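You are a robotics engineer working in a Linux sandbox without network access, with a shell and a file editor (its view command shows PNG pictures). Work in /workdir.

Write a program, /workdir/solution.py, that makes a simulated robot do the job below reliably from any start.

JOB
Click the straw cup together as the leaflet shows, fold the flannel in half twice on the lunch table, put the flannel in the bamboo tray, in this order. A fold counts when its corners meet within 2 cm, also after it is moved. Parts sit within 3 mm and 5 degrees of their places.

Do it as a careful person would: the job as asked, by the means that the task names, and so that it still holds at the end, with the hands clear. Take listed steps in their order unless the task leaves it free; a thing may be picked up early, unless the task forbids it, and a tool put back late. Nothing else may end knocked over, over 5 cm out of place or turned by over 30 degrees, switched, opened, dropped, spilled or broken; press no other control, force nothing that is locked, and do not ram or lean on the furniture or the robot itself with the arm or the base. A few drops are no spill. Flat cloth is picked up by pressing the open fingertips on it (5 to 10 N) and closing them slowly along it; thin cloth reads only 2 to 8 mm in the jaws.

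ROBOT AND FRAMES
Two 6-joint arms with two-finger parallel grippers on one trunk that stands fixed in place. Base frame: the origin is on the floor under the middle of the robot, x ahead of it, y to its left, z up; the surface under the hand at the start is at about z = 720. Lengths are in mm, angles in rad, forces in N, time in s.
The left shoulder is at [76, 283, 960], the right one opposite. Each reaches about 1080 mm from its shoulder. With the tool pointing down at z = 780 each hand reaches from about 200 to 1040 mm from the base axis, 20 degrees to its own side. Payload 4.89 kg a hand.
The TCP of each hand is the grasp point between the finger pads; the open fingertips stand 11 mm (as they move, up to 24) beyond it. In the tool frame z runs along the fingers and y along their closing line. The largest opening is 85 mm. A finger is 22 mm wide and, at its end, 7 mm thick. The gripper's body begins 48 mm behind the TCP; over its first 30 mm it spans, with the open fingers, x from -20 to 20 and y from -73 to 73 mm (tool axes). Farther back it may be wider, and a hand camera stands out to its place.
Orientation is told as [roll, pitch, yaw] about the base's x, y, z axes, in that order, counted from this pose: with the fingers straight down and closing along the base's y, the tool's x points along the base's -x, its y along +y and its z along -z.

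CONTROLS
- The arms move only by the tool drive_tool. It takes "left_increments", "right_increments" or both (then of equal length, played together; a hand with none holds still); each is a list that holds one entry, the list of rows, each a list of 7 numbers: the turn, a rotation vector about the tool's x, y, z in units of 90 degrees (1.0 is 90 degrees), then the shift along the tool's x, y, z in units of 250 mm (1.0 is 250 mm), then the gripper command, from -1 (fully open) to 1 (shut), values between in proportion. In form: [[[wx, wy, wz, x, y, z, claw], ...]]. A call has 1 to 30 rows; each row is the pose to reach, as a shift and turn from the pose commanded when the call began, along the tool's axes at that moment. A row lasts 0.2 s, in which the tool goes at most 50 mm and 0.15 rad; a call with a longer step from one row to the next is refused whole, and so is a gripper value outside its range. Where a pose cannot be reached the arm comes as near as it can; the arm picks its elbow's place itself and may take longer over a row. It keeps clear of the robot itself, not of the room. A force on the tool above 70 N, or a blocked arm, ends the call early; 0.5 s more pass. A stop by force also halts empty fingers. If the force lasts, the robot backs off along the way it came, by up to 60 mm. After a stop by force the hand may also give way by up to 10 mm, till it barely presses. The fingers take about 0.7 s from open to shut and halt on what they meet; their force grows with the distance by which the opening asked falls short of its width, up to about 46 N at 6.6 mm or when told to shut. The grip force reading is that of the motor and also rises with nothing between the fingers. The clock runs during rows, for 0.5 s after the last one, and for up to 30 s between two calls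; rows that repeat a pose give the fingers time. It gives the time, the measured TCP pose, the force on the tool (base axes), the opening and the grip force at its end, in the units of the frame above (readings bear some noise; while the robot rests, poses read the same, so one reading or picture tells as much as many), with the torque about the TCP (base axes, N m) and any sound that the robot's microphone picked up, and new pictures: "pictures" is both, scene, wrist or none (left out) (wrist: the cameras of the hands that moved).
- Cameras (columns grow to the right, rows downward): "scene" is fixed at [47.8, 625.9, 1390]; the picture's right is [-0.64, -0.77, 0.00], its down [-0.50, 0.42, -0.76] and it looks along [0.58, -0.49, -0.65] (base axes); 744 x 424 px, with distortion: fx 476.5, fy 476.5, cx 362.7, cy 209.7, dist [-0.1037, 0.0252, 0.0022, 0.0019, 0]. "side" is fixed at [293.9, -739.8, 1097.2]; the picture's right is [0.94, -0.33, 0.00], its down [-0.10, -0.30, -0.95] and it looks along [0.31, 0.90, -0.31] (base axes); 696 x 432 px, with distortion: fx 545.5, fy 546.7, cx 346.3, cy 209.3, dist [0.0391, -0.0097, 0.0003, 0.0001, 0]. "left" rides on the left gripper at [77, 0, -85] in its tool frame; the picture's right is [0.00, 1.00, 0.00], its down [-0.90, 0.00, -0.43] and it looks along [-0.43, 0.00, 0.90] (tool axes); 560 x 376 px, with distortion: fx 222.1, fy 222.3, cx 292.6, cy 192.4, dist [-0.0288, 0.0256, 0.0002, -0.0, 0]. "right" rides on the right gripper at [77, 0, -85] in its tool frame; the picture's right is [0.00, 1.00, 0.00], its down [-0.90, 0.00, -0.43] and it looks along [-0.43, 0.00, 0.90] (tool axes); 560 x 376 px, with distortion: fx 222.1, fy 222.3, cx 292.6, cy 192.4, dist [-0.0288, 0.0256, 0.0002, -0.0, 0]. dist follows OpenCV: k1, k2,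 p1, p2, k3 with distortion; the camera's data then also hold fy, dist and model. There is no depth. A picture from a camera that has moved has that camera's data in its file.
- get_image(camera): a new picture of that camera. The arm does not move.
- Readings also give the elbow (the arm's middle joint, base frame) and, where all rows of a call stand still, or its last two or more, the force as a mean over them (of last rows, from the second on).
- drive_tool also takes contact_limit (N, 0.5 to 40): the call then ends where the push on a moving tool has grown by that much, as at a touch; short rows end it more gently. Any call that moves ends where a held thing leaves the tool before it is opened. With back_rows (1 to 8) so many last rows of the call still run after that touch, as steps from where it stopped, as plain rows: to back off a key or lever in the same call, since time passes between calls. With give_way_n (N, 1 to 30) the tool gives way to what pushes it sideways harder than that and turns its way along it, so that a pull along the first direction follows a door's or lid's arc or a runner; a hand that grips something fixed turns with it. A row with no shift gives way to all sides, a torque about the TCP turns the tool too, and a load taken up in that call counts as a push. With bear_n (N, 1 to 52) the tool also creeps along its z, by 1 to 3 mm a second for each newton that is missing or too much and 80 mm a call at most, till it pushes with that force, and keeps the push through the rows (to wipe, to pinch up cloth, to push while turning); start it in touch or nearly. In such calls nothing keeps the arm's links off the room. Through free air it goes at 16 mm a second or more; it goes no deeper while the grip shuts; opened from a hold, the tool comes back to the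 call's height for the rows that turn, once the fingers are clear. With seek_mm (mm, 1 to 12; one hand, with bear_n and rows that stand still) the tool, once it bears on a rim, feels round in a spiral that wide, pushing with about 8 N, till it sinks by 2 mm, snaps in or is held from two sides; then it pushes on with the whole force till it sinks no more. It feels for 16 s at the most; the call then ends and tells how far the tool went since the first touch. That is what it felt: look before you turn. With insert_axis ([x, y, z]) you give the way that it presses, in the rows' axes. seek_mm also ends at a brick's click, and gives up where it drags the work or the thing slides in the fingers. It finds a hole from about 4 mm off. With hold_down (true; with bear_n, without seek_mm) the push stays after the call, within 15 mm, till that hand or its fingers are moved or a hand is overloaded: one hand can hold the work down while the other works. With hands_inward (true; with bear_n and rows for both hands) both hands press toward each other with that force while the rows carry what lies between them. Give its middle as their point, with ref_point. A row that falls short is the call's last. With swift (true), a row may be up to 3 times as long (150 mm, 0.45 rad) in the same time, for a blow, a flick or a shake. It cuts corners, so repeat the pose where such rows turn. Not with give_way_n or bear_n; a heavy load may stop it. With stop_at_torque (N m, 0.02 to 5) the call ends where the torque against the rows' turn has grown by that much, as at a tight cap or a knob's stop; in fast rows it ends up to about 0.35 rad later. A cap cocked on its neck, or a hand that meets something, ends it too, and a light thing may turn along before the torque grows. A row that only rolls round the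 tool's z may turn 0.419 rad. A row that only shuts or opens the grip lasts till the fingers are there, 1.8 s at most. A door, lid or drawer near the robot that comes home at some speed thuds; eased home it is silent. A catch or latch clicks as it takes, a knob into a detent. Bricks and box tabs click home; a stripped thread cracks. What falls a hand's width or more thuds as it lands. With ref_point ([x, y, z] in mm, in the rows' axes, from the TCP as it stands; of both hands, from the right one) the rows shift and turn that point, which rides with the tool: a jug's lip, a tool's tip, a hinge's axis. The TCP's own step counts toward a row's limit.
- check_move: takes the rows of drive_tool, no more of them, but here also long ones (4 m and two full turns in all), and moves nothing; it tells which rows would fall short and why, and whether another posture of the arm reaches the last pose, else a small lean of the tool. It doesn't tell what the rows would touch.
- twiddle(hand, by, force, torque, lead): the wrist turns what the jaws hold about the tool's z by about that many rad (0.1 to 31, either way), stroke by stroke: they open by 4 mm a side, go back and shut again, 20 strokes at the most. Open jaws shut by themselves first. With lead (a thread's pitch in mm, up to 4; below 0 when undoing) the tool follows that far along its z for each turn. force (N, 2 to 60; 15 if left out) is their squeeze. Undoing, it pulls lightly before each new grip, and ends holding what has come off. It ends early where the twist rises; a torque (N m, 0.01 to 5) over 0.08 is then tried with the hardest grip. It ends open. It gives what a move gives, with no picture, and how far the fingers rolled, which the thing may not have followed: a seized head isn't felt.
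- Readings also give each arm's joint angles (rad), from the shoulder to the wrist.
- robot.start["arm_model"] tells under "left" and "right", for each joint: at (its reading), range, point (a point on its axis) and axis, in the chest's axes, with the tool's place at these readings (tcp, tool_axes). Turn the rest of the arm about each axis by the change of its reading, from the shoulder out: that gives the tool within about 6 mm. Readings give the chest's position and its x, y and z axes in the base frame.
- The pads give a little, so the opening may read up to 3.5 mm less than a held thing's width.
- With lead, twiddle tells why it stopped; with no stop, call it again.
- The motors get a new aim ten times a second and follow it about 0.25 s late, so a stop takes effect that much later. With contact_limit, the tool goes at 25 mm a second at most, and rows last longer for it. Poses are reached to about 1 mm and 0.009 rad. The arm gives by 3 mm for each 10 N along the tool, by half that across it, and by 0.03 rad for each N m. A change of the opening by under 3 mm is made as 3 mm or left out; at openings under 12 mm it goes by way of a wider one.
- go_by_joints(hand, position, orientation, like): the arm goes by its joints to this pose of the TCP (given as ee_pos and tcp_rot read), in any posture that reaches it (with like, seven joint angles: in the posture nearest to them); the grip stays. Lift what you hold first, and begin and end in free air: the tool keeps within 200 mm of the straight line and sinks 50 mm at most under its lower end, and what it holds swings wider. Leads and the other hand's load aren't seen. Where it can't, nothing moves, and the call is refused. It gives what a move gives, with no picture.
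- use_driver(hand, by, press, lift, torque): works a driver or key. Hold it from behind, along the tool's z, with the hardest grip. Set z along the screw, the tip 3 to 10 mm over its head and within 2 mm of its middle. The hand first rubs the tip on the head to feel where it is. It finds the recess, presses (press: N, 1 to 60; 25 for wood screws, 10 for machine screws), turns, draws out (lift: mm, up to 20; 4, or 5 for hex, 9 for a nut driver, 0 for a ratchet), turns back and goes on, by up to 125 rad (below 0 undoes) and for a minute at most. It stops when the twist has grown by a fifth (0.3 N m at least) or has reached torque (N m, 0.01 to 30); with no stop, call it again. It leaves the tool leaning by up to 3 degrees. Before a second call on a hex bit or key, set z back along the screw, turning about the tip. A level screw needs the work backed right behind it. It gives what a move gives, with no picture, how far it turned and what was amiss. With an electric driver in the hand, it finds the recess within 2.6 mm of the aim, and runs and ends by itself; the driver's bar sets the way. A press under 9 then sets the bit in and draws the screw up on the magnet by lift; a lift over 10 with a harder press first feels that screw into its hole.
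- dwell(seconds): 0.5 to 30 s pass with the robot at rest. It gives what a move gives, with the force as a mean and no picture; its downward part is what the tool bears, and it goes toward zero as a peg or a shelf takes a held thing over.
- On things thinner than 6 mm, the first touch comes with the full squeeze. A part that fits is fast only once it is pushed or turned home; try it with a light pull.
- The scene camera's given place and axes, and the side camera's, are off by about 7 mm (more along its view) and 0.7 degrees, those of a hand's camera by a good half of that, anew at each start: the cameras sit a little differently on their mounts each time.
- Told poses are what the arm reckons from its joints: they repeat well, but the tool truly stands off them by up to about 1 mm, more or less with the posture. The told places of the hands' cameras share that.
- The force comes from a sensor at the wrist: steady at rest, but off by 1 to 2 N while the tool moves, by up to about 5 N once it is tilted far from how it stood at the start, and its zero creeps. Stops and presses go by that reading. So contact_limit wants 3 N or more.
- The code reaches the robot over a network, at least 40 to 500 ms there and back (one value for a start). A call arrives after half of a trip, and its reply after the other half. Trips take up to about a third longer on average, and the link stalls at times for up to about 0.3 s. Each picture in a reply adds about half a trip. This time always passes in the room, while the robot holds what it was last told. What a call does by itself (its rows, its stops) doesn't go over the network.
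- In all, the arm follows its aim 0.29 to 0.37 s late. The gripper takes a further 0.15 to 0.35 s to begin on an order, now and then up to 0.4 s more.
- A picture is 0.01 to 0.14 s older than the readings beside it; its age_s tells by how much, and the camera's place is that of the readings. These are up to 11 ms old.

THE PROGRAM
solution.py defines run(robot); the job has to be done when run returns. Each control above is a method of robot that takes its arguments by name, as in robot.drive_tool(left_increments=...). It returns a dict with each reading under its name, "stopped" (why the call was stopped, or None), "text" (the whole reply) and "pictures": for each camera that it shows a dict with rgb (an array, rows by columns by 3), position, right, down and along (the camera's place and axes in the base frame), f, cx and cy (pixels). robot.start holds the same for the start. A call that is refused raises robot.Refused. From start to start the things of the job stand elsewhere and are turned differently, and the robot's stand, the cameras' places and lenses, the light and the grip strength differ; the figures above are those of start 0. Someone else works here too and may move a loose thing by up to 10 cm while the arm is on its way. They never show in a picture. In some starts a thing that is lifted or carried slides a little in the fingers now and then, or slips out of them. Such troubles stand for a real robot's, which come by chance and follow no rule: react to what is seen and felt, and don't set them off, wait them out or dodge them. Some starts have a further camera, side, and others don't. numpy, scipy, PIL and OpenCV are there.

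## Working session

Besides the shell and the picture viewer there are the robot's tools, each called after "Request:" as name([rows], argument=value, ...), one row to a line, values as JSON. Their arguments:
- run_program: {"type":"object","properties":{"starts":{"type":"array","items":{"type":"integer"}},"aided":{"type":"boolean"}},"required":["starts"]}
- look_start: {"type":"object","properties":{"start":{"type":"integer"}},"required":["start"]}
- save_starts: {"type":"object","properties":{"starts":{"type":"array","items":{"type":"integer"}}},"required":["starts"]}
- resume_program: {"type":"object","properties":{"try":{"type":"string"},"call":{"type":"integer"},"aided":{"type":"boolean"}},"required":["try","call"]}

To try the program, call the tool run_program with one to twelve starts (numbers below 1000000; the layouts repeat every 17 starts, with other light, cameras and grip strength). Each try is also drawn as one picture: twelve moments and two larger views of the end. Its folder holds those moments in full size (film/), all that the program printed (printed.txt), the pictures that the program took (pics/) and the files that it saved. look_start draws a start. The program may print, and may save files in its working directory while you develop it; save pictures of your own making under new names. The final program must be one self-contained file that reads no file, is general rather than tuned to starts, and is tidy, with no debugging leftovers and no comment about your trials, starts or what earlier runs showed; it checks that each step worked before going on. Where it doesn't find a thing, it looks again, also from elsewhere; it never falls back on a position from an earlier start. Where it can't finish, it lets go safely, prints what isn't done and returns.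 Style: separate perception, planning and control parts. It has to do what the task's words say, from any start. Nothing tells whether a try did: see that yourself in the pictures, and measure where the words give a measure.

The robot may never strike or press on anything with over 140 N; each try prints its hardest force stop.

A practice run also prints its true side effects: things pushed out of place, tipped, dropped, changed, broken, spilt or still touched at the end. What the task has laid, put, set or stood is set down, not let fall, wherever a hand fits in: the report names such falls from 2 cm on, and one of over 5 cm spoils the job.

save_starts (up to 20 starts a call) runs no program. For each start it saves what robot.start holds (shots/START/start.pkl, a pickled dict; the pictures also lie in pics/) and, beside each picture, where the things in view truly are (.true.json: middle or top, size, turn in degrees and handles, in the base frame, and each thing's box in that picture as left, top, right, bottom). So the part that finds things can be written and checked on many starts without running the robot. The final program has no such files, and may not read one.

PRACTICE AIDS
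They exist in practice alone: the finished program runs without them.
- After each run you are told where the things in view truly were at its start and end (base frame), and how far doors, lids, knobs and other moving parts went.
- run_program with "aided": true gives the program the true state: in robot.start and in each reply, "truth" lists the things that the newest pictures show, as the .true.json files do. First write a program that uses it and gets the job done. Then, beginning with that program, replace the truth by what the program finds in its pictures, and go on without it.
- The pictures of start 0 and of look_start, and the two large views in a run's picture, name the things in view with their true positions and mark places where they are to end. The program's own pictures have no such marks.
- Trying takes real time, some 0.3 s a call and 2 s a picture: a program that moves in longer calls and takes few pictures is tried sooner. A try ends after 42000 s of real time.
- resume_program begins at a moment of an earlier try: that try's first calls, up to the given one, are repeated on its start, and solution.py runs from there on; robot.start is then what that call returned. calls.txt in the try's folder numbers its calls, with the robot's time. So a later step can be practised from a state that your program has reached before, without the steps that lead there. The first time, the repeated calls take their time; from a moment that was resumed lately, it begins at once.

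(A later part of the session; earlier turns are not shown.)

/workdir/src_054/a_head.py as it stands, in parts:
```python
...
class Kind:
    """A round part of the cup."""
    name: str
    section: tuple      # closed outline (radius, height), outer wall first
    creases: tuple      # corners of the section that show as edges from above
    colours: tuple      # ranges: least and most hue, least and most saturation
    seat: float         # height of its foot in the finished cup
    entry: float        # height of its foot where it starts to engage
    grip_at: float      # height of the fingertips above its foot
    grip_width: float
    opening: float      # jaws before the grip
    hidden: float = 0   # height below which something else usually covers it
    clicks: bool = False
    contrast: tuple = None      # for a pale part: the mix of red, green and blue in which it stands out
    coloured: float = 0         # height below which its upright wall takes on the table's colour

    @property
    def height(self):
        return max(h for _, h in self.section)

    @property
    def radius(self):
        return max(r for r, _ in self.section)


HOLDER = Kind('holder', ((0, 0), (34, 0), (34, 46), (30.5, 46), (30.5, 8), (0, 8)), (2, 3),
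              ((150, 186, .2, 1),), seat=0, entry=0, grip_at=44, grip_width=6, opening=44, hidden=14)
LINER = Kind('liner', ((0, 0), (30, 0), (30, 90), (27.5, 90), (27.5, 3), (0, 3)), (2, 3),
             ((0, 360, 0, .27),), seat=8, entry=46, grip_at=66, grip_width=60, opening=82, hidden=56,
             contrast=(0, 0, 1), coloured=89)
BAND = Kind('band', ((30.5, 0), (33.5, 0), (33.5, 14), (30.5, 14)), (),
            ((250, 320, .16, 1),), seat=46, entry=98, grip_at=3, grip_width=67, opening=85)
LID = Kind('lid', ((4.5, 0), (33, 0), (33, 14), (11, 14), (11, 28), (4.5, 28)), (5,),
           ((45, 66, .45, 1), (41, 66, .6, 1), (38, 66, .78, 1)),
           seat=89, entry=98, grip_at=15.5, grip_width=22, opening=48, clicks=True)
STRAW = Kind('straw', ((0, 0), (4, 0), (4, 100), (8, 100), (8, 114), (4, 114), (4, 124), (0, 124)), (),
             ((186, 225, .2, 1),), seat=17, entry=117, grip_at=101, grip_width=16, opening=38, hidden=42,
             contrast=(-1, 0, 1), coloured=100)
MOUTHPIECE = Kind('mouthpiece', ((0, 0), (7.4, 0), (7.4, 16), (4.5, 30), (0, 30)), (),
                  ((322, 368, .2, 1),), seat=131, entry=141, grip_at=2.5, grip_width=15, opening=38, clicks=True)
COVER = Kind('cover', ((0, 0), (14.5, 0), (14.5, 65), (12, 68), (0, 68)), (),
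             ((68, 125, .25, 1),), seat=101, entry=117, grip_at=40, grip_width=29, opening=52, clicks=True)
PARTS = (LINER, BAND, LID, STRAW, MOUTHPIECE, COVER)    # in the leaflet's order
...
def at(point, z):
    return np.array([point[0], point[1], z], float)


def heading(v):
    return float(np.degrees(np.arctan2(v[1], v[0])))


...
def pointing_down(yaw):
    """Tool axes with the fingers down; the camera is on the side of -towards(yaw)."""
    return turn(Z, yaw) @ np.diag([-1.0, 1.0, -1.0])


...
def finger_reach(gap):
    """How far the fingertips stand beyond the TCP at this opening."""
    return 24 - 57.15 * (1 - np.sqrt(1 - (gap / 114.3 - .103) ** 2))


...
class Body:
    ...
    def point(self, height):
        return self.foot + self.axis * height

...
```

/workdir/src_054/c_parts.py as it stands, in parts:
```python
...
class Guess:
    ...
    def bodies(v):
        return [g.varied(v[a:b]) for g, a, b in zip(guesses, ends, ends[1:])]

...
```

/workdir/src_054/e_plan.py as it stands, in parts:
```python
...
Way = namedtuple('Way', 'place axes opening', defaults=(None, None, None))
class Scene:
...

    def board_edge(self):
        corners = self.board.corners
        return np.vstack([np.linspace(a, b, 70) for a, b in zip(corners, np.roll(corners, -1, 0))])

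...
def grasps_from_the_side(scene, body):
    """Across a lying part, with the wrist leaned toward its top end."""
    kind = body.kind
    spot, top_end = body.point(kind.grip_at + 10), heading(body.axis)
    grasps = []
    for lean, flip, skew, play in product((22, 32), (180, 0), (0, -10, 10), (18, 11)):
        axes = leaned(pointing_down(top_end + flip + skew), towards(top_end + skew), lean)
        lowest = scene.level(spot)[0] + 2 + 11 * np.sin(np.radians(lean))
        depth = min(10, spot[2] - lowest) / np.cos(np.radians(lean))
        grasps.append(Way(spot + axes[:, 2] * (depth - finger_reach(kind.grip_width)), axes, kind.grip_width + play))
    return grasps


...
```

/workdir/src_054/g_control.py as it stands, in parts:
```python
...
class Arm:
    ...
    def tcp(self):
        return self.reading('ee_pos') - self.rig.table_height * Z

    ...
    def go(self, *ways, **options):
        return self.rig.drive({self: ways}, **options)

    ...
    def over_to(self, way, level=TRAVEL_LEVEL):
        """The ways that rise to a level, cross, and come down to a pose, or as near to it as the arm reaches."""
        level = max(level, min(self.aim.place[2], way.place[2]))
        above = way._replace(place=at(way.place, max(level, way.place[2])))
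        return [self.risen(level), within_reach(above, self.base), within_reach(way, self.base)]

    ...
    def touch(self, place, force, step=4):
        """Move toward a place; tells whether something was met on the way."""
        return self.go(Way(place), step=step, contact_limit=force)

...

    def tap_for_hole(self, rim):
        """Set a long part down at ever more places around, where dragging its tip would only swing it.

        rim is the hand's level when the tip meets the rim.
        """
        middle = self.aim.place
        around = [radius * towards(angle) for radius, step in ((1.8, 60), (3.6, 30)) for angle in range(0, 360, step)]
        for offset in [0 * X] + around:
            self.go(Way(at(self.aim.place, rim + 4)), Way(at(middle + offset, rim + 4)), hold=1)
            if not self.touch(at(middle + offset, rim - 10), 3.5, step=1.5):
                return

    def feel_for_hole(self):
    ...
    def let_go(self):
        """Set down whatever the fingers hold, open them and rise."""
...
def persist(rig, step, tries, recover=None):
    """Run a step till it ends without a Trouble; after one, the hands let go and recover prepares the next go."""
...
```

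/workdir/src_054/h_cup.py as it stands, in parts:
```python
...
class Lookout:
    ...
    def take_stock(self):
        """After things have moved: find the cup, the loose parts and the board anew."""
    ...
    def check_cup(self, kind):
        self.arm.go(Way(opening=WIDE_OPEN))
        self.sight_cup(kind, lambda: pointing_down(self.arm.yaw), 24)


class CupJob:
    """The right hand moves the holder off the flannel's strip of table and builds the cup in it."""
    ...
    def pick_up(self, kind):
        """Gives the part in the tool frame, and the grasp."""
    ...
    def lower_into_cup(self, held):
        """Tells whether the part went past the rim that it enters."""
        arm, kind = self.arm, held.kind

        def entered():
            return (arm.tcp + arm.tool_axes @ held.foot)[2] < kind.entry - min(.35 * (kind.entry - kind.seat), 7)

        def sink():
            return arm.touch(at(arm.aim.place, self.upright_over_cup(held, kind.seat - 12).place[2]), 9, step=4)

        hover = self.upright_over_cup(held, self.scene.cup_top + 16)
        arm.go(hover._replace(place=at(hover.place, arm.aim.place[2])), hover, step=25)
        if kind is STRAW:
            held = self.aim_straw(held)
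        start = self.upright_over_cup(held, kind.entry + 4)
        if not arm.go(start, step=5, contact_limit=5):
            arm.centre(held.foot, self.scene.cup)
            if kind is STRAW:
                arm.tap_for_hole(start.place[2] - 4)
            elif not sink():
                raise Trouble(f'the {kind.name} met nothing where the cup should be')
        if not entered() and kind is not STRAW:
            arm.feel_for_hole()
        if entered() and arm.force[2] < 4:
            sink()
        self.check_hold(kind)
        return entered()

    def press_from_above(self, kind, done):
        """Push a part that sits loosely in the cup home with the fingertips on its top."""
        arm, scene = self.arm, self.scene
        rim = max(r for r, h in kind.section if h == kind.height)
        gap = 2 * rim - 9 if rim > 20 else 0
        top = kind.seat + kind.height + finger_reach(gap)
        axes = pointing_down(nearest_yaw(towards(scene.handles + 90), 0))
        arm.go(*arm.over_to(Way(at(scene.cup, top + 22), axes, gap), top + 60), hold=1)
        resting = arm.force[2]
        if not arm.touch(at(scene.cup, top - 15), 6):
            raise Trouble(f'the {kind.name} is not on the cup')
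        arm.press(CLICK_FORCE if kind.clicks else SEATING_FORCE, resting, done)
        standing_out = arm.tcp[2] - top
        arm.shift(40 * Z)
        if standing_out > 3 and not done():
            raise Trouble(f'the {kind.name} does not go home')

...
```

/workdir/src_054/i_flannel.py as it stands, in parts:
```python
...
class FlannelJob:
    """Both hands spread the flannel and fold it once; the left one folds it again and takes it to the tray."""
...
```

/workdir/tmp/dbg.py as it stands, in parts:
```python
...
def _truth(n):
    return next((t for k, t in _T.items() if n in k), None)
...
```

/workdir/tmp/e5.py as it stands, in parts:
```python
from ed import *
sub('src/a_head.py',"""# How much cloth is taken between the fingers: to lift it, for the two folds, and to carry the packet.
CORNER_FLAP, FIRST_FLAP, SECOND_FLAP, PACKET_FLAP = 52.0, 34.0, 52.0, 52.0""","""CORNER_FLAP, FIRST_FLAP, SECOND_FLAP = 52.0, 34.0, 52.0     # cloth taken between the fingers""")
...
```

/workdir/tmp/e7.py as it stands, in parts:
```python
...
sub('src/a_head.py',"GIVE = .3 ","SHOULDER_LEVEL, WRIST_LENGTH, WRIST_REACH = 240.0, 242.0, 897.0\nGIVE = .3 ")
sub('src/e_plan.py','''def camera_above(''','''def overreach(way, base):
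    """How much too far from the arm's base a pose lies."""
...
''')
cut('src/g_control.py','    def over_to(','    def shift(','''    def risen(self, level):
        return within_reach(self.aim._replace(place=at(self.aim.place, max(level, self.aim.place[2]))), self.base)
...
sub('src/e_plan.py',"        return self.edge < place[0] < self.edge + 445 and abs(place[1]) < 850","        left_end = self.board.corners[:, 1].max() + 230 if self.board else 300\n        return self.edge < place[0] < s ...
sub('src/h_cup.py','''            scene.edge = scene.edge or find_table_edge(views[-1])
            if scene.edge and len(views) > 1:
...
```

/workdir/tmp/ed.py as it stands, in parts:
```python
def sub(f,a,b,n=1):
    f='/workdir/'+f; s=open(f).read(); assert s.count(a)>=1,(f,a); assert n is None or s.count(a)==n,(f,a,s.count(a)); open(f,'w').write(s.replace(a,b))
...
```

View /workdir/tmp/a.png

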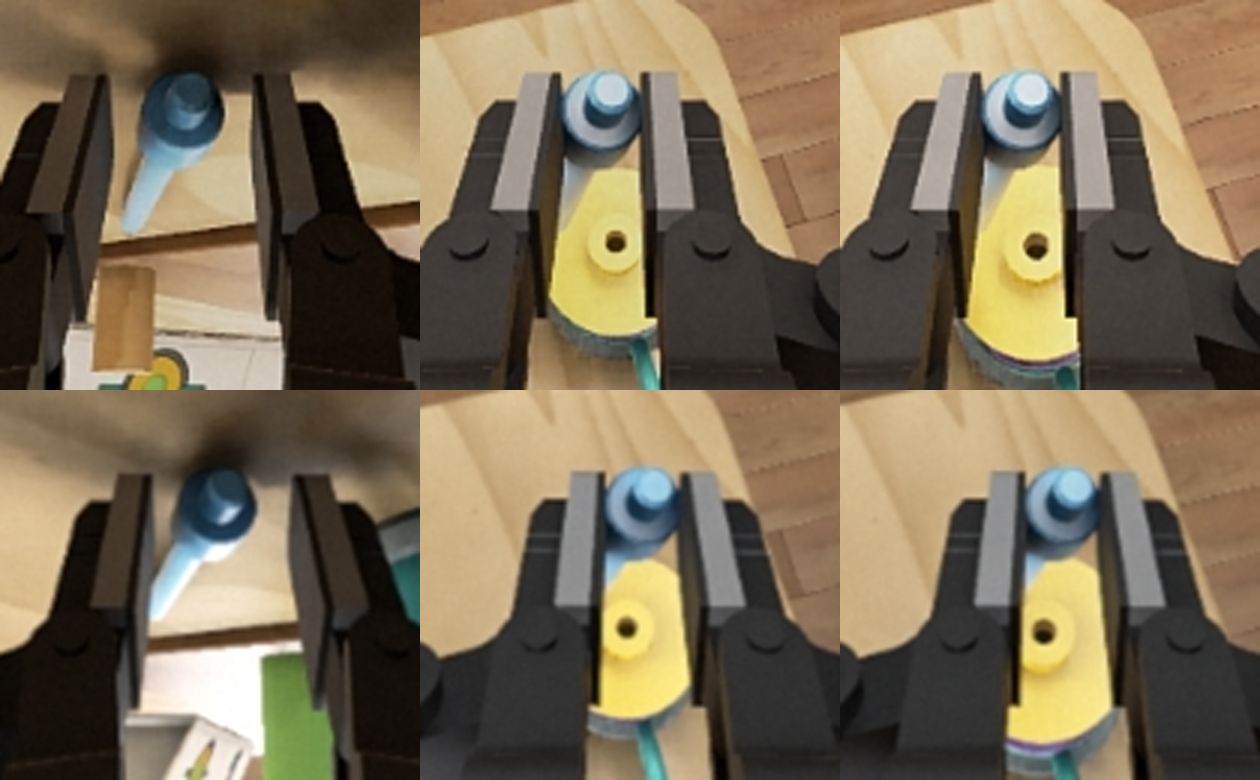

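```bash
cd /workdir && cp -r src src_055 && cd tmp && cat > e41.py <<'E'
from ed import *
sub('src/e_plan.py','''    """Across a lying part, with the wrist leaned toward its top end."""
    kind = body.kind
    spot, top_end = body.point(kind.grip_at + 10), heading(body.axis)
    grasps = []
    for lean, flip, skew, play in product((22, 32), (180, 0), (0, -10, 10), (18, 11)):
''','''    """Across a lying part, with the wrist leaned toward its top end."""
    kind = body.kind
    spot, top_end = body.point(kind.grip_at + 10), heading(body.axis)
    skews = (0,) if kind is STRAW else (0, -10, 10)     # the straw's collar is too short for the pads to square it
    grasps = []
    for lean, flip, skew, play in product((22, 32), (180, 0), skews, (18, 11)):
''')
sub('src/a_head.py','''    hidden: float = 0   #''','''    lead: float         # how far past its entry it has surely found its way in
    hidden: float = 0   #''')
sub('src/a_head.py','seat=0, entry=0, grip_at=44, grip_width=6, opening=44, hidden=14)','seat=0, entry=0, grip_at=44, grip_width=6, opening=44, lead=0, hidden=14)')
sub('src/a_head.py','grip_width=60, opening=82, hidden=56,','grip_width=60, opening=82, lead=7, hidden=56,')
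sub('src/a_head.py','grip_width=67, opening=85)','grip_width=67, opening=85, lead=7)')
sub('src/a_head.py','grip_width=22, opening=48, clicks=True)','grip_width=22, opening=48, lead=3.15, clicks=True)')
sub('src/a_head.py','grip_width=16, opening=38, hidden=42,','grip_width=16, opening=38, lead=21, hidden=42,')
sub('src/a_head.py','''((322, 368, .2, 1),), seat=131, entry=141, grip_at=2.5, grip_width=15, opening=38, clicks=True)''','''((322, 368, .2, 1),),
                  seat=131, entry=141, grip_at=2.5, grip_width=15, opening=38, lead=3.5, clicks=True)''')
sub('src/a_head.py','grip_width=29, opening=52, clicks=True)','grip_width=29, opening=52, lead=5.6, clicks=True)')
sub('src/h_cup.py','''[2] < kind.entry - min(.35 * (kind.entry - kind.seat), 7)''','''[2] < kind.entry - kind.lead''')
sub('src/h_cup.py','''arm.tap_for_hole(start.place[2] - 4)''','''arm.tap_for_hole(start.place[2] - 4, kind.lead + 4)''')
sub('src/g_control.py','''    def tap_for_hole(self, rim):''','''    def tap_for_hole(self, rim, depth):''')
sub('src/g_control.py','''        rim is the hand's level when the tip meets the rim.
''','''        rim is the hand's level when the tip meets the rim. It ends where the tip goes past that, by depth at most.
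''')
sub('src/g_control.py','''            if not self.touch(at(middle + offset, rim - 10), 3.5, step=1.5):
                return
''','''            if not self.touch(at(middle + offset, rim - depth), 3.5, step=1.5) or self.tcp[2] < rim - 9:
                return
''')
sub('src/h_cup.py','''        if not arm.touch(at(scene.cup, top - 15), 6):
            raise''','''        if not arm.touch(at(scene.cup, top - 6), 4):
            scene.lose(kind)
            raise''')
sub('src/e_plan.py','''    def board_edge(self):''','''    def lose(self, kind):
        self.in_cup.remove(kind)
        del self.bodies[kind]

    def board_edge(self):''')
E
python3 e41.py && cat > loop.py <<'E'
# practice: drop the straw several times
_run2 = _MAIN; _NEXT = []
def _MAIN(robot):
    global _rng
    h = int(abs(robot.start['left_ee_pos'][0] * 10 + robot.start['pictures']['right']['f'] * 100)); _rng = np.random.default_rng(h)
    _run2(robot)
def _drop(s, kind, f, home):
    arm = s.arm; level = 261; goal = s.scene.cup + 77 * X
    arm.go(Way(at(arm.aim.place, level)), step=30)
    arm.go(Way(at(home + f * (goal - home), level), pointing_down(0)), step=30)
    arm.go(Way(opening=kind.opening), lenient=True); arm.go(Way(), hold=3, lenient=True); log('DROPPED', kind.name, f)
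def _assemble(s):
    arm, scene = s.arm, s.scene
    for kind in PARTS[:3]: persist(s.rig, partial(s.add, kind), 6, s.lookout.take_stock)
    home = scene.bodies[STRAW].foot
    s.pick_up(STRAW); del scene.bodies[STRAW]
    for i in range(3):
        _drop(s, STRAW, _rng.uniform(.1, 1), home); arm.let_go(); s.lookout.take_stock()
        persist(s.rig, partial(s.add, STRAW), 5, s.lookout.take_stock)
        s.lookout.check_cup(STRAW); t = _truth('blue'); log('RESULT', t['centre'], t['tilt'])
        if i == 2: break
        arm.go(*arm.over_to(Way(at(scene.cup, 200), pointing_down(0), 38)))
        arm.go(Way(at(scene.cup, 118.5 + finger_reach(16))), step=15); arm.go(Way(opening=0), hold=1, lenient=True)
        scene.lose(STRAW)
CupJob.assemble = _assemble
FlannelJob.fold = lambda s: None
FlannelJob.put_in_tray = lambda s: None
E
cd .. && python3 tmp/build.py dbg loop && awk 'length>120' src/*.py; grep -h -A3 ">> press_from_above" runs/0[23]*/log.txt | head -40
```

```text
2221 lines
>> press_from_above mouthpiece .
   387.6 r n13 [545.9, -522.2, 206.7] > [545.9, -521.4, 206.6] y89 l0 F[0.3, -0.4, 0.1] g0.0/37.6  
   389.8 r n10 [545.9, -522.2, 169.7] > [546.1, -521.7, 189.8] y89 l0 F[-0.1, -0.1, 1.1] g0.0/38.1 6 stopped in row 7 (right hand): the force on the tool changed by as much as  
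>> press 52.00 0.10 .
--
>> press_from_above mouthpiece .
   558.9 r n23 [538.1, -422.9, 245.2] > [537.5, -422.9, 244.3] y67 l8 F[0.1, 0.4, 0.0] g0.0/36.3  
   560.8 r n5 [538.2, -429.6, 206.7] > [538.4, -429.4, 206.1] y89 l0 F[0.1, 0.3, 0.3] g0.0/35.9  
   563.0 r n10 [538.2, -429.6, 169.7] > [538.6, -429.3, 189.8] y89 l0 F[0.0, 0.3, 1.9] g0.0/35.5 6 stopped in row 7 (right hand): the force on the tool changed by as much as  
--
>> press_from_above mouthpiece .
   604.6 r n23 [549.8, -415.6, 244.7] > [549.7, -415.7, 244.1] y-65 l0 F[0.2, 0.3, 0.1] g0.0/32.6  
   606.5 r n5 [536.5, -432.3, 206.7] > [536.1, -432.2, 206.3] y-87 l0 F[0.2, 0.1, 0.5] g0.0/33.0  
   608.7 r n10 [536.5, -432.3, 169.7] > [536.2, -432.2, 190.1] y-87 l0 F[0.4, 0.3, 1.8] g0.0/32.5 6 stopped in row 7 (right hand): the force on the tool changed by as much as  
--
>> press_from_above mouthpiece .
   645.7 r n23 [550.0, -416.1, 244.7] > [549.4, -416.2, 244.8] y-65 l1 F[0.3, 0.3, 0.1] g0.0/36.8  
   647.6 r n5 [536.5, -432.7, 206.7] > [536.9, -432.7, 206.5] y-87 l0 F[0.6, 0.1, 0.5] g0.0/36.5  
   649.8 r n10 [536.5, -432.7, 169.7] > [536.9, -432.6, 190.1] y-87 l0 F[0.5, 0.5, 2.3] g0.0/37.0 6 stopped in row 7 (right hand): the force on the tool changed by as much as  
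--
>> press_from_above mouthpiece .
   685.8 r n23 [550.1, -416.8, 244.7] > [550.6, -416.3, 244.7] y-65 l0 F[0.6, 0.5, 0.5] g0.0/37.5  
   687.8 r n5 [536.7, -433.4, 206.7] > [536.3, -433.1, 207.0] y-87 l0 F[0.2, 0.0, 0.8] g0.0/36.9  
   689.9 r n10 [536.7, -433.4, 169.7] > [537.0, -433.6, 190.1] y-87 l0 F[0.3, 0.4, 1.7] g0.0/37.5 6 stopped in row 7 (right hand): the force on the tool changed by as much as  
--
>> press_from_above mouthpiece .
   725.7 r n23 [549.7, -417.4, 244.7] > [550.4, -417.7, 244.8] y-65 l0 F[0.7, 0.0, 0.2] g0.0/37.0  
   727.6 r n5 [536.3, -434.0, 206.7] > [536.2, -433.6, 207.0] y-87 l0 F[0.4, -0.3, 0.5] g0.0/37.0  
   729.9 r n10 [536.3, -434.0, 169.7] > [536.7, -433.8, 189.9] y-87 l0 F[0.5, -0.1, 1.3] g0.0/36.8 6 stopped in row 7 (right hand): the force on the tool changed by as much as  
--
>> press_from_above mouthpiece .
   532.5 r n24 [494.7, -572.2, 244.8] > [495.2, -571.5, 244.7] y-83 l3 F[-0.7, -0.6, -0.3] g0.0/24.2  
   533.9 r n3 [495.3, -570.1, 206.7] > [495.3, -568.8, 206.2] y-90 l0 F[-1.1, 0.0, -0.7] g0.0/24.8  
   535.9 r n10 [495.3, -570.1, 169.7] > [495.9, -569.7, 188.9] y-90 l0 F[-0.7, 0.7, 0.7] g0.0/23.0 6 stopped in row 7 (right hand): the force on the tool changed by as much as  
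--
>> press_from_above mouthpiece .
   404.2 r n15 [448.4, -520.4, 206.7] > [448.0, -520.6, 206.8] y89 l0 F[0.5, 0.1, 0.6] g0.0/34.1  
   406.5 r n10 [448.4, -520.4, 169.7] > [448.4, -521.2, 185.9] y89 l0 F[0.1, 0.5, 0.1] g0.0/33.3 6 stopped in row 8 (right hand): the force on the tool changed by as much as  heard: snap
>> press 52.00 0.60 .
```

Request:
run_program(starts=[442,443,444,445,446,447,448,450,451,452,453,454], aided=true)

```text
start 442: the program ran to its end; ended at 592 s after 280 calls; force stops 0; side effects: none; picture: runs/058_start442/film.png
truly, at the start (base frame, mm): two-handled cup holder middle [649.0, -45.0, 756.0], turned -11.0 degrees; white cup liner middle [646.0, -169.0, 773.0], turned -93.0 degrees; purple name band middle [639.0, -264.0, 735.0], turned -93.0 degrees; blue straw middle [644.0, -342.0, 790.0], turned -93.0 degrees; yellow cup lid middle [556.0, -168.0, 742.0], turned -93.0 degrees; pink mouthpiece middle [548.0, -252.0, 743.0], turned -93.0 degrees; green straw cover middle [549.0, -322.0, 762.0], turned -93.0 degrees; flannel middle [595.0, 195.0, 738.0], its own corners [[499.0, 207.0, 723.0], [582.0, 133.0, 723.0], [771.0, 226.0, 723.0], [561.0, 301.0, 725.0]], 38% lying open; lunch table top [750.0, 100.0, 720.0], turned 180.0 degrees; cloth tray top [519.0, 421.0, 725.0], turned -70.0 degrees; cup parts board middle [598.0, -245.0, 742.0], turned -93.0 degrees; bamboo tray middle [519.0, 421.0, 729.0], turned -70.0 degrees; straw cup leaflet middle [914.0, 163.0, 853.0], turned -75.0 degrees
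truly, at the end (base frame, mm): two-handled cup holder middle [448.0, -419.0, 756.0], turned -90.0 degrees; white cup liner middle [449.0, -419.0, 773.0], turned -180.0 degrees; purple name band middle [449.0, -419.0, 773.0], turned -15.0 degrees; blue straw middle [449.0, -419.0, 799.0], turned -45.0 degrees; yellow cup lid middle [449.0, -419.0, 823.0], turned -116.0 degrees; pink mouthpiece middle [548.0, -252.0, 743.0], turned -93.0 degrees; green straw cover middle [549.0, -322.0, 762.0], turned -93.0 degrees; flannel middle [595.0, 195.0, 738.0], its own corners [[499.0, 207.0, 723.0], [582.0, 133.0, 723.0], [771.0, 226.0, 723.0], [561.0, 301.0, 725.0]], 38% lying open; lunch table top [750.0, 100.0, 720.0], turned 180.0 degrees; cloth tray top [519.0, 421.0, 725.0], turned -70.0 degrees; cup parts board middle [598.0, -245.0, 742.0], turned -93.0 degrees; bamboo tray middle [519.0, 421.0, 729.0], turned -70.0 degrees

start 443: the program ran to its end; ended at 1290 s after 661 calls; force stops 0; side effects: none; picture: runs/058_start443/film.png
truly, at the start (base frame, mm): two-handled cup holder middle [673.0, -20.0, 756.0], turned 111.0 degrees; white cup liner middle [690.0, -167.0, 773.0], turned -90.0 degrees; purple name band middle [687.0, -263.0, 735.0], turned -90.0 degrees; blue straw middle [695.0, -340.0, 790.0], turned -90.0 degrees; yellow cup lid middle [600.0, -170.0, 742.0], turned -90.0 degrees; pink mouthpiece middle [595.0, -255.0, 743.0], turned -90.0 degrees; green straw cover middle [600.0, -325.0, 762.0], turned -90.0 degrees; flannel middle [645.0, 195.0, 738.0], its own corners [[549.0, 207.0, 723.0], [632.0, 133.0, 723.0], [821.0, 226.0, 723.0], [611.0, 301.0, 725.0]], 38% lying open; lunch table top [800.0, 100.0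, 720.0], turned 180.0 degrees; cloth tray top [665.0, 436.0, 725.0], turned -86.0 degrees; cup parts board middle [645.0, -245.0, 742.0], turned -90.0 degrees; bamboo tray middle [665.0, 436.0, 729.0], turned -86.0 degrees
truly, at the end (base frame, mm): two-handled cup holder middle [500.0, -420.0, 756.0], turned 90.0 degrees; white cup liner middle [501.0, -420.0, 773.0], turned 178.0 degrees; purple name band middle [501.0, -420.0, 773.0], turned -11.0 degrees; blue straw middle [500.0, -420.0, 799.0], turned -105.0 degrees; yellow cup lid middle [501.0, -420.0, 823.0], turned -121.0 degrees; pink mouthpiece middle [595.0, -255.0, 743.0], turned -90.0 degrees; green straw cover middle [600.0, -325.0, 762.0], turned -90.0 degrees; flannel middle [645.0, 195.0, 738.0], its own corners [[549.0, 207.0, 723.0], [632.0, 133.0, 723.0], [821.0, 226.0, 723.0], [611.0, 301.0, 725.0]], 38% lying open; lunch table top [800.0, 100.0, 720.0], turned 180.0 degrees; cloth tray top [665.0, 436.0, 725.0], turned -86.0 degrees; cup parts board middle [645.0, -245.0, 742.0], turned -90.0 degrees; bamboo tray middle [665.0, 436.0, 729.0], turned -86.0 degrees

start 444: the program ran to its end; ended at 446 s after 175 calls; force stops 0; side effects: none; picture: runs/058_start444/film.png
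truly, at the start (base frame, mm): two-handled cup holder middle [623.0, -55.0, 756.0], turned -2.0 degrees; white cup liner middle [590.0, -217.0, 773.0], turned -90.0 degrees; purple name band middle [587.0, -313.0, 735.0], turned -90.0 degrees; blue straw middle [595.0, -390.0, 790.0], turned -90.0 degrees; yellow cup lid middle [500.0, -220.0, 742.0], turned -90.0 degrees; pink mouthpiece middle [495.0, -305.0, 743.0], turned -90.0 degrees; green straw cover middle [500.0, -375.0, 762.0], turned -90.0 degrees; flannel middle [545.0, 143.0, 740.0], its own corners [[450.0, 157.0, 723.0], [532.0, 83.0, 723.0], [719.0, 176.0, 723.0], [507.0, 241.0, 757.0]], 35% lying open; lunch table top [700.0, 50.0, 720.0], turned 180.0 degrees; cloth tray top [563.0, 322.0, 725.0], turned -93.0 degrees; cup parts board middle [545.0, -295.0, 742.0], turned -90.0 degrees; bamboo tray middle [563.0, 322.0, 729.0], turned -93.0 degrees; straw cup leaflet middle [868.0, 147.0, 853.0], turned -104.0 degrees
truly, at the end (base frame, mm): two-handled cup holder middle [397.0, -469.0, 756.0], turned -90.0 degrees; white cup liner middle [397.0, -469.0, 773.0], turned 164.0 degrees; purple name band middle [396.0, -468.0, 773.0], turned -73.0 degrees; blue straw middle [571.0, -463.0, 726.0], turned -124.0 degrees; yellow cup lid middle [397.0, -469.0, 823.0], turned -77.0 degrees; pink mouthpiece middle [495.0, -305.0, 743.0], turned -90.0 degrees; green straw cover middle [500.0, -375.0, 762.0], turned -90.0 degrees; flannel middle [545.0, 143.0, 740.0], its own corners [[450.0, 157.0, 723.0], [532.0, 83.0, 723.0], [719.0, 176.0, 723.0], [507.0, 241.0, 757.0]], 35% lying open; lunch table top [700.0, 50.0, 720.0], turned 180.0 degrees; cloth tray top [563.0, 322.0, 725.0], turned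 -93.0 degrees; cup parts board middle [545.0, -295.0, 742.0], turned -90.0 degrees; bamboo tray middle [563.0, 322.0, 729.0], turned -93.0 degrees; straw cup leaflet middle [868.0, 147.0, 853.0], turned -104.0 degrees
Not done: click the cup together (the right hand does not reach).

start 445: the program ran to its end; ended at 618 s after 263 calls; force stops 0; side effects: none; picture: runs/058_start445/film.png
truly, at the start (base frame, mm): two-handled cup holder middle [764.0, -62.0, 756.0], turned -139.0 degrees; white cup liner middle [761.0, -222.0, 773.0], turned -95.0 degrees; purple name band middle [750.0, -317.0, 735.0], turned -95.0 degrees; blue straw middle [752.0, -395.0, 790.0], turned -95.0 degrees; yellow cup lid middle [671.0, -218.0, 742.0], turned -95.0 degrees; pink mouthpiece middle [659.0, -302.0, 743.0], turned -95.0 degrees; green straw cover middle [658.0, -372.0, 762.0], turned -95.0 degrees; flannel middle [695.0, 145.0, 738.0], its own corners [[599.0, 157.0, 723.0], [682.0, 83.0, 723.0], [871.0, 176.0, 723.0], [661.0, 251.0, 725.0]], 38% lying open; lunch table top [850.0, 50.0, 720.0], turned 180.0 degrees; cloth tray top [612.0, 354.0, 725.0], turned -65.0 degrees; cup parts board middle [710.0, -296.0, 742.0], turned -95.0 degrees; bamboo tray middle [612.0, 354.0, 729.0], turned -65.0 degrees
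truly, at the end (base frame, mm): two-handled cup holder middle [547.0, -478.0, 756.0], turned -91.0 degrees; white cup liner middle [548.0, -478.0, 773.0], turned 176.0 degrees; purple name band middle [547.0, -478.0, 773.0], turned -69.0 degrees; blue straw middle [548.0, -478.0, 799.0], turned -2.0 degrees; yellow cup lid middle [548.0, -478.0, 823.0], turned -79.0 degrees; pink mouthpiece middle [659.0, -302.0, 743.0], turned -95.0 degrees; green straw cover middle [658.0, -372.0, 762.0], turned -95.0 degrees; flannel middle [695.0, 145.0, 738.0], its own corners [[599.0, 157.0, 723.0], [682.0, 83.0, 723.0], [871.0, 176.0, 723.0], [661.0, 251.0, 725.0]], 38% lying open; lunch table top [850.0, 50.0, 720.0], turned 180.0 degrees; cloth tray top [612.0, 354.0, 725.0], turned -65.0 degrees; cup parts board middle [710.0, -296.0, 742.0], turned -95.0 degrees; bamboo tray middle [612.0, 354.0, 729.0], turned -65.0 degrees

start 446: the program ran to its end; ended at 649 s after 282 calls; force stops 0; side effects: none; picture: runs/058_start446/film.png
truly, at the start (base frame, mm): two-handled cup holder middle [733.0, -114.0, 756.0], turned 162.0 degrees; white cup liner middle [740.0, -267.0, 773.0], turned -90.0 degrees; purple name band middle [737.0, -363.0, 735.0], turned -90.0 degrees; blue straw middle [745.0, -440.0, 790.0], turned -90.0 degrees; yellow cup lid middle [650.0, -270.0, 742.0], turned -90.0 degrees; pink mouthpiece middle [586.0, -273.0, 728.0], turned -20.0 degrees; green straw cover middle [650.0, -425.0, 762.0], turned -90.0 degrees; flannel middle [695.0, 95.0, 738.0], its own corners [[599.0, 107.0, 723.0], [682.0, 33.0, 723.0], [871.0, 126.0, 723.0], [661.0, 201.0, 725.0]], 38% lying open; lunch table top [850.0, 0.0, 720.0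], turned 180.0 degrees; cloth tray top [611.0, 342.0, 725.0], turned -60.0 degrees; cup parts board middle [695.0, -345.0, 742.0], turned -90.0 degrees; bamboo tray middle [611.0, 342.0, 729.0], turned -60.0 degrees
truly, at the end (base frame, mm): two-handled cup holder middle [546.0, -519.0, 756.0], turned 89.0 degrees; white cup liner middle [546.0, -519.0, 773.0], turned 163.0 degrees; purple name band middle [546.0, -519.0, 773.0], turned -73.0 degrees; blue straw middle [546.0, -518.0, 799.0], turned 151.0 degrees; yellow cup lid middle [546.0, -519.0, 823.0], turned -79.0 degrees; pink mouthpiece middle [586.0, -273.0, 728.0], turned -20.0 degrees; green straw cover middle [650.0, -425.0, 762.0], turned -90.0 degrees; flannel middle [695.0, 95.0, 738.0], its own corners [[599.0, 107.0, 723.0], [682.0, 33.0, 723.0], [871.0, 126.0, 723.0], [661.0, 201.0, 725.0]], 38% lying open; lunch table top [850.0, 0.0, 720.0], turned 180.0 degrees; cloth tray top [611.0, 342.0, 725.0], turned -60.0 degrees; cup parts board middle [695.0, -345.0, 742.0], turned -90.0 degrees; bamboo tray middle [611.0, 342.0, 729.0], turned -60.0 degrees

start 447: the program ran to its end; ended at 628 s after 217 calls; force stops 0; side effects: none; picture: runs/058_start447/film.png
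truly, at the start (base frame, mm): two-handled cup holder middle [703.0, -32.0, 756.0], turned 85.0 degrees; white cup liner middle [746.0, -168.0, 773.0], turned -94.0 degrees; purple name band middle [736.0, -263.0, 735.0], turned -94.0 degrees; blue straw middle [739.0, -341.0, 790.0], turned -94.0 degrees; yellow cup lid middle [656.0, -165.0, 742.0], turned -94.0 degrees; pink mouthpiece middle [645.0, -249.0, 743.0], turned -94.0 degrees; green straw cover middle [645.0, -319.0, 762.0], turned -94.0 degrees; flannel middle [696.0, 194.0, 739.0], its own corners [[600.0, 207.0, 723.0], [682.0, 133.0, 723.0], [871.0, 224.0, 723.0], [663.0, 288.0, 757.0]], 36% lying open; lunch table top [850.0, 100.0, 720.0], turned 180.0 degrees; cloth tray top [705.0, 381.0, 725.0], turned -86.0 degrees; bamboo tray middle [705.0, 381.0, 729.0], turned -86.0 degrees; cup parts board middle [696.0, -243.0, 742.0], turned -94.0 degrees
truly, at the end (base frame, mm): two-handled cup holder middle [548.0, -422.0, 756.0], turned 90.0 degrees; white cup liner middle [548.0, -423.0, 773.0], turned 179.0 degrees; purple name band middle [548.0, -422.0, 773.0], turned 108.0 degrees; blue straw middle [548.0, -423.0, 799.0], turned -54.0 degrees; yellow cup lid middle [548.0, -423.0, 823.0], turned -66.0 degrees; pink mouthpiece middle [645.0, -249.0, 743.0], turned -94.0 degrees; green straw cover middle [645.0, -319.0, 762.0], turned -94.0 degrees; flannel middle [696.0, 194.0, 739.0], its own corners [[600.0, 207.0, 723.0], [682.0, 133.0, 723.0], [871.0, 224.0, 723.0], [663.0, 288.0, 757.0]], 36% lying open; lunch table top [850.0, 100.0, 720.0], turned 180.0 degrees; cloth tray top [705.0, 381.0, 725.0], turned -86.0 degrees; cup parts board middle [696.0, -243.0, 742.0], turned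 -94.0 degrees; bamboo tray middle [705.0, 381.0, 729.0], turned -86.0 degrees
Not done: click the cup together (the straw is nowhere to be seen).

start 448: the program ran to its end; ended at 631 s after 282 calls; force stops 0; side effects: none; picture: runs/058_start448/film.png
truly, at the start (base frame, mm): two-handled cup holder middle [713.0, -18.0, 756.0], turned 83.0 degrees; white cup liner middle [745.0, -168.0, 773.0], turned -84.0 degrees; purple name band middle [751.0, -263.0, 735.0], turned -84.0 degrees; blue straw middle [767.0, -339.0, 790.0], turned -84.0 degrees; yellow cup lid middle [656.0, -179.0, 742.0], turned -84.0 degrees; pink mouthpiece middle [577.0, -191.0, 728.0], turned -60.0 degrees; green straw cover middle [671.0, -334.0, 762.0], turned -84.0 degrees; flannel middle [695.0, 195.0, 738.0], its own corners [[599.0, 207.0, 723.0], [682.0, 133.0, 723.0], [871.0, 226.0, 723.0], [665.0, 300.0, 724.0]], 37% lying open; lunch table top [850.0, 100.0, 720.0], turned 180.0 degrees; cloth tray top [651.0, 406.0, 725.0], turned -83.0 degrees; bamboo tray middle [651.0, 406.0, 729.0], turned -83.0 degrees; cup parts board middle [708.0, -250.0, 742.0], turned -84.0 degrees
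truly, at the end (base frame, mm): two-handled cup holder middle [547.0, -432.0, 756.0], turned 89.0 degrees; white cup liner middle [549.0, -433.0, 773.0], turned 179.0 degrees; purple name band middle [548.0, -433.0, 773.0], turned -76.0 degrees; blue straw middle [549.0, -433.0, 799.0], turned 105.0 degrees; yellow cup lid middle [549.0, -433.0, 823.0], turned -64.0 degrees; pink mouthpiece middle [577.0, -191.0, 728.0], turned -60.0 degrees; green straw cover middle [671.0, -334.0, 762.0], turned -84.0 degrees; flannel middle [695.0, 195.0, 738.0], its own corners [[599.0, 207.0, 723.0], [682.0, 133.0, 723.0], [871.0, 226.0, 723.0], [665.0, 300.0, 724.0]], 37% lying open; lunch table top [850.0, 100.0, 720.0], turned 180.0 degrees; cloth tray top [651.0, 406.0, 725.0], turned -83.0 degrees; cup parts board middle [708.0, -250.0, 742.0], turned -84.0 degrees; bamboo tray middle [651.0, 406.0, 729.0], turned -83.0 degrees

start 450: the program ran to its end; ended at 858 s after 373 calls; force stops 0; side effects: none; picture: runs/058_start450/film.png
truly, at the start (base frame, mm): two-handled cup holder middle [749.0, 29.0, 756.0], turned -30.0 degrees; white cup liner middle [738.0, -119.0, 773.0], turned -91.0 degrees; purple name band middle [734.0, -215.0, 735.0], turned -91.0 degrees; blue straw middle [742.0, -292.0, 790.0], turned -91.0 degrees; yellow cup lid middle [648.0, -121.0, 742.0], turned -91.0 degrees; pink mouthpiece middle [642.0, -206.0, 743.0], turned -91.0 degrees; green straw cover middle [647.0, -276.0, 762.0], turned -91.0 degrees; flannel middle [696.0, 244.0, 739.0], its own corners [[599.0, 256.0, 723.0], [682.0, 183.0, 723.0], [871.0, 275.0, 723.0], [661.0, 351.0, 725.0]], 38% lying open; lunch table top [850.0, 150.0, 720.0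], turned 180.0 degrees; cloth tray top [711.0, 452.0, 725.0], turned -101.0 degrees; bamboo tray middle [711.0, 452.0, 729.0], turned -101.0 degrees; cup parts board middle [693.0, -196.0, 742.0], turned -91.0 degrees
truly, at the end (base frame, mm): two-handled cup holder middle [548.0, -368.0, 756.0], turned -87.0 degrees; white cup liner middle [548.0, -368.0, 773.0], turned -161.0 degrees; purple name band middle [548.0, -368.0, 773.0], turned 17.0 degrees; blue straw middle [548.0, -367.0, 799.0], turned 47.0 degrees; yellow cup lid middle [548.0, -368.0, 823.0], turned -98.0 degrees; pink mouthpiece middle [642.0, -206.0, 743.0], turned -91.0 degrees; green straw cover middle [647.0, -276.0, 762.0], turned -91.0 degrees; flannel middle [696.0, 244.0, 739.0], its own corners [[599.0, 256.0, 723.0], [682.0, 183.0, 723.0], [871.0, 275.0, 723.0], [661.0, 351.0, 725.0]], 38% lying open; lunch table top [850.0, 150.0, 720.0], turned 180.0 degrees; cloth tray top [711.0, 452.0, 725.0], turned -101.0 degrees; cup parts board middle [693.0, -196.0, 742.0], turned -91.0 degrees; bamboo tray middle [711.0, 452.0, 729.0], turned -101.0 degrees

start 451: the program ran to its end; ended at 403 s after 134 calls; force stops 0; side effects: none; picture: runs/058_start451/film.png
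truly, at the start (base frame, mm): two-handled cup holder middle [707.0, -201.0, 756.0], turned -3.0 degrees; white cup liner middle [687.0, -318.0, 773.0], turned -92.0 degrees; purple name band middle [681.0, -414.0, 735.0], turned -92.0 degrees; blue straw middle [686.0, -491.0, 790.0], turned -92.0 degrees; yellow cup lid middle [597.0, -318.0, 742.0], turned -92.0 degrees; pink mouthpiece middle [589.0, -402.0, 743.0], turned -92.0 degrees; green straw cover middle [592.0, -472.0, 762.0], turned -92.0 degrees; flannel middle [645.0, 45.0, 738.0], its own corners [[549.0, 57.0, 723.0], [632.0, -17.0, 723.0], [821.0, 77.0, 723.0], [611.0, 152.0, 725.0]], 38% lying open; lunch table top [800.0, -50.0, 720.0], turned -180.0 degrees; cloth tray top [546.0, 285.0, 725.0], turned -93.0 degrees; bamboo tray middle [546.0, 285.0, 729.0], turned -93.0 degrees; cup parts board middle [640.0, -394.0, 742.0], turned -92.0 degrees
truly, at the end (base frame, mm): two-handled cup holder middle [502.0, -570.0, 756.0], turned -90.0 degrees; white cup liner middle [484.0, -567.0, 793.0], turned 135.0 degrees; purple name band middle [672.0, -552.0, 727.0], turned -106.0 degrees; blue straw middle [686.0, -491.0, 790.0], turned -92.0 degrees; yellow cup lid middle [598.0, -317.0, 742.0], turned -97.0 degrees; pink mouthpiece middle [589.0, -402.0, 743.0], turned -92.0 degrees; green straw cover middle [592.0, -472.0, 762.0], turned -92.0 degrees; flannel middle [645.0, 45.0, 738.0], its own corners [[549.0, 57.0, 723.0], [632.0, -17.0, 723.0], [821.0, 77.0, 723.0], [611.0, 152.0, 725.0]], 38% lying open; lunch table top [800.0, -50.0, 720.0], turned -180.0 degrees; cloth tray top [546.0, 285.0, 725.0], turned -93.0 degrees; bamboo tray middle [546.0, 285.0, 729.0], turned -93.0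 degrees; cup parts board middle [640.0, -394.0, 742.0], turned -92.0 degrees
Not done: click the cup together (the holder is nowhere to be seen).

start 452: the program ran to its end; ended at 353 s after 83 calls; force stops 0; side effects: none; picture: runs/058_start452/film.png
truly, at the start (base frame, mm): two-handled cup holder middle [752.0, -77.0, 756.0], turned -5.0 degrees; white cup liner middle [800.0, -220.0, 769.0], turned 107.0 degrees; purple name band middle [737.0, -313.0, 735.0], turned -90.0 degrees; blue straw middle [745.0, -390.0, 790.0], turned -90.0 degrees; yellow cup lid middle [650.0, -220.0, 742.0], turned -90.0 degrees; pink mouthpiece middle [645.0, -305.0, 743.0], turned -90.0 degrees; green straw cover middle [650.0, -375.0, 762.0], turned -90.0 degrees; flannel middle [695.0, 145.0, 739.0], its own corners [[599.0, 156.0, 723.0], [682.0, 83.0, 723.0], [870.0, 173.0, 723.0], [658.0, 243.0, 744.0]], 37% lying open; lunch table top [850.0, 50.0, 720.0], turned 180.0 degrees; cloth tray top [637.0, 355.0, 725.0], turned -103.0 degrees; cup parts board middle [695.0, -295.0, 742.0], turned -90.0 degrees; bamboo tray middle [637.0, 355.0, 729.0], turned -103.0 degrees
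truly, at the end (base frame, mm): two-handled cup holder middle [546.0, -476.0, 756.0], turned -90.0 degrees; white cup liner middle [956.0, -228.0, 750.0], turned -149.0 degrees; purple name band middle [737.0, -313.0, 735.0], turned -90.0 degrees; blue straw middle [745.0, -390.0, 790.0], turned -90.0 degrees; yellow cup lid middle [650.0, -220.0, 742.0], turned -90.0 degrees; pink mouthpiece middle [645.0, -305.0, 743.0], turned -90.0 degrees; green straw cover middle [650.0, -375.0, 762.0], turned -90.0 degrees; flannel middle [695.0, 145.0, 739.0], its own corners [[599.0, 156.0, 723.0], [682.0, 83.0, 723.0], [870.0, 173.0, 723.0], [658.0, 243.0, 744.0]], 37% lying open; lunch table top [850.0, 50.0, 720.0], turned 180.0 degrees; cloth tray top [637.0, 355.0, 725.0], turned -103.0 degrees; bamboo tray middle [637.0, 355.0, 729.0], turned -103.0 degrees; cup parts board middle [695.0, -295.0, 742.0], turned -90.0 degrees
Not done: click the cup together (the liner is nowhere to be seen).

start 453: the program ran to its end; ended at 658 s after 304 calls; force stops 0; side effects: none; picture: runs/058_start453/film.png
truly, at the start (base frame, mm): two-handled cup holder middle [714.0, -121.0, 756.0], turned 93.0 degrees; white cup liner middle [740.0, -267.0, 773.0], turned -90.0 degrees; purple name band middle [737.0, -363.0, 735.0], turned -90.0 degrees; blue straw middle [745.0, -440.0, 790.0], turned -90.0 degrees; yellow cup lid middle [650.0, -270.0, 742.0], turned -90.0 degrees; pink mouthpiece middle [645.0, -355.0, 743.0], turned -90.0 degrees; green straw cover middle [650.0, -425.0, 762.0], turned -90.0 degrees; flannel middle [695.0, 95.0, 738.0], its own corners [[599.0, 107.0, 723.0], [682.0, 33.0, 723.0], [871.0, 126.0, 723.0], [661.0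, 201.0, 725.0]], 38% lying open; lunch table top [850.0, 0.0, 720.0], turned 180.0 degrees; cloth tray top [718.0, 350.0, 725.0], turned -112.0 degrees; cup parts board middle [695.0, -345.0, 742.0], turned -90.0 degrees; bamboo tray middle [718.0, 350.0, 729.0], turned -112.0 degrees
truly, at the end (base frame, mm): two-handled cup holder middle [546.0, -520.0, 756.0], turned 89.0 degrees; white cup liner middle [546.0, -520.0, 773.0], turned 166.0 degrees; purple name band middle [546.0, -520.0, 773.0], turned -72.0 degrees; blue straw middle [546.0, -520.0, 799.0], turned 89.0 degrees; yellow cup lid middle [546.0, -520.0, 823.0], turned -77.0 degrees; pink mouthpiece middle [645.0, -355.0, 743.0], turned -90.0 degrees; green straw cover middle [650.0, -425.0, 762.0], turned -90.0 degrees; flannel middle [695.0, 95.0, 738.0], its own corners [[599.0, 107.0, 723.0], [682.0, 33.0, 723.0], [871.0, 126.0, 723.0], [661.0, 201.0, 725.0]], 38% lying open; lunch table top [850.0, 0.0, 720.0], turned 180.0 degrees; cloth tray top [718.0, 350.0, 725.0], turned -112.0 degrees; cup parts board middle [695.0, -345.0, 742.0], turned -90.0 degrees; bamboo tray middle [718.0, 350.0, 729.0], turned -112.0 degrees

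start 454: the program ran to its end; ended at 761 s after 345 calls; force stops 0; side effects: none; picture: runs/058_start454/film.png
truly, at the start (base frame, mm): two-handled cup holder middle [682.0, 9.0, 756.0], turned -168.0 degrees; white cup liner middle [690.0, -117.0, 773.0], turned -90.0 degrees; purple name band middle [687.0, -213.0, 735.0], turned -90.0 degrees; blue straw middle [695.0, -290.0, 790.0], turned -90.0 degrees; yellow cup lid middle [600.0, -120.0, 742.0], turned -90.0 degrees; pink mouthpiece middle [595.0, -205.0, 743.0], turned -90.0 degrees; green straw cover middle [600.0, -275.0, 762.0], turned -90.0 degrees; flannel middle [645.0, 245.0, 740.0], its own corners [[550.0, 258.0, 723.0], [632.0, 183.0, 723.0], [820.0, 278.0, 723.0], [613.0, 352.0, 741.0]], 37% lying open; lunch table top [800.0, 150.0, 720.0], turned 180.0 degrees; cloth tray top [576.0, 444.0, 725.0], turned -111.0 degrees; cup parts board middle [645.0, -195.0, 742.0], turned -90.0 degrees; bamboo tray middle [576.0, 444.0, 729.0], turned -111.0 degrees; straw cup leaflet middle [982.0, 232.0, 853.0], turned -81.0 degrees
truly, at the end (base frame, mm): two-handled cup holder middle [499.0, -370.0, 756.0], turned 94.0 degrees; white cup liner middle [500.0, -370.0, 773.0], turned -163.0 degrees; purple name band middle [499.0, -370.0, 773.0], turned -7.0 degrees; blue straw middle [500.0, -370.0, 799.0], turned 12.0 degrees; yellow cup lid middle [500.0, -370.0, 823.0], turned -98.0 degrees; pink mouthpiece middle [595.0, -205.0, 743.0], turned -90.0 degrees; green straw cover middle [603.0, -275.0, 762.0], turned -90.0 degrees; flannel middle [645.0, 245.0, 740.0], its own corners [[550.0, 258.0, 723.0], [632.0, 183.0, 723.0], [820.0, 278.0, 723.0], [613.0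, 352.0, 741.0]], 37% lying open; lunch table top [800.0, 150.0, 720.0], turned 180.0 degrees; cloth tray top [576.0, 444.0, 725.0], turned -111.0 degrees; cup parts board middle [645.0, -195.0, 742.0], turned -90.0 degrees; bamboo tray middle [576.0, 444.0, 729.0], turned -111.0 degrees
```

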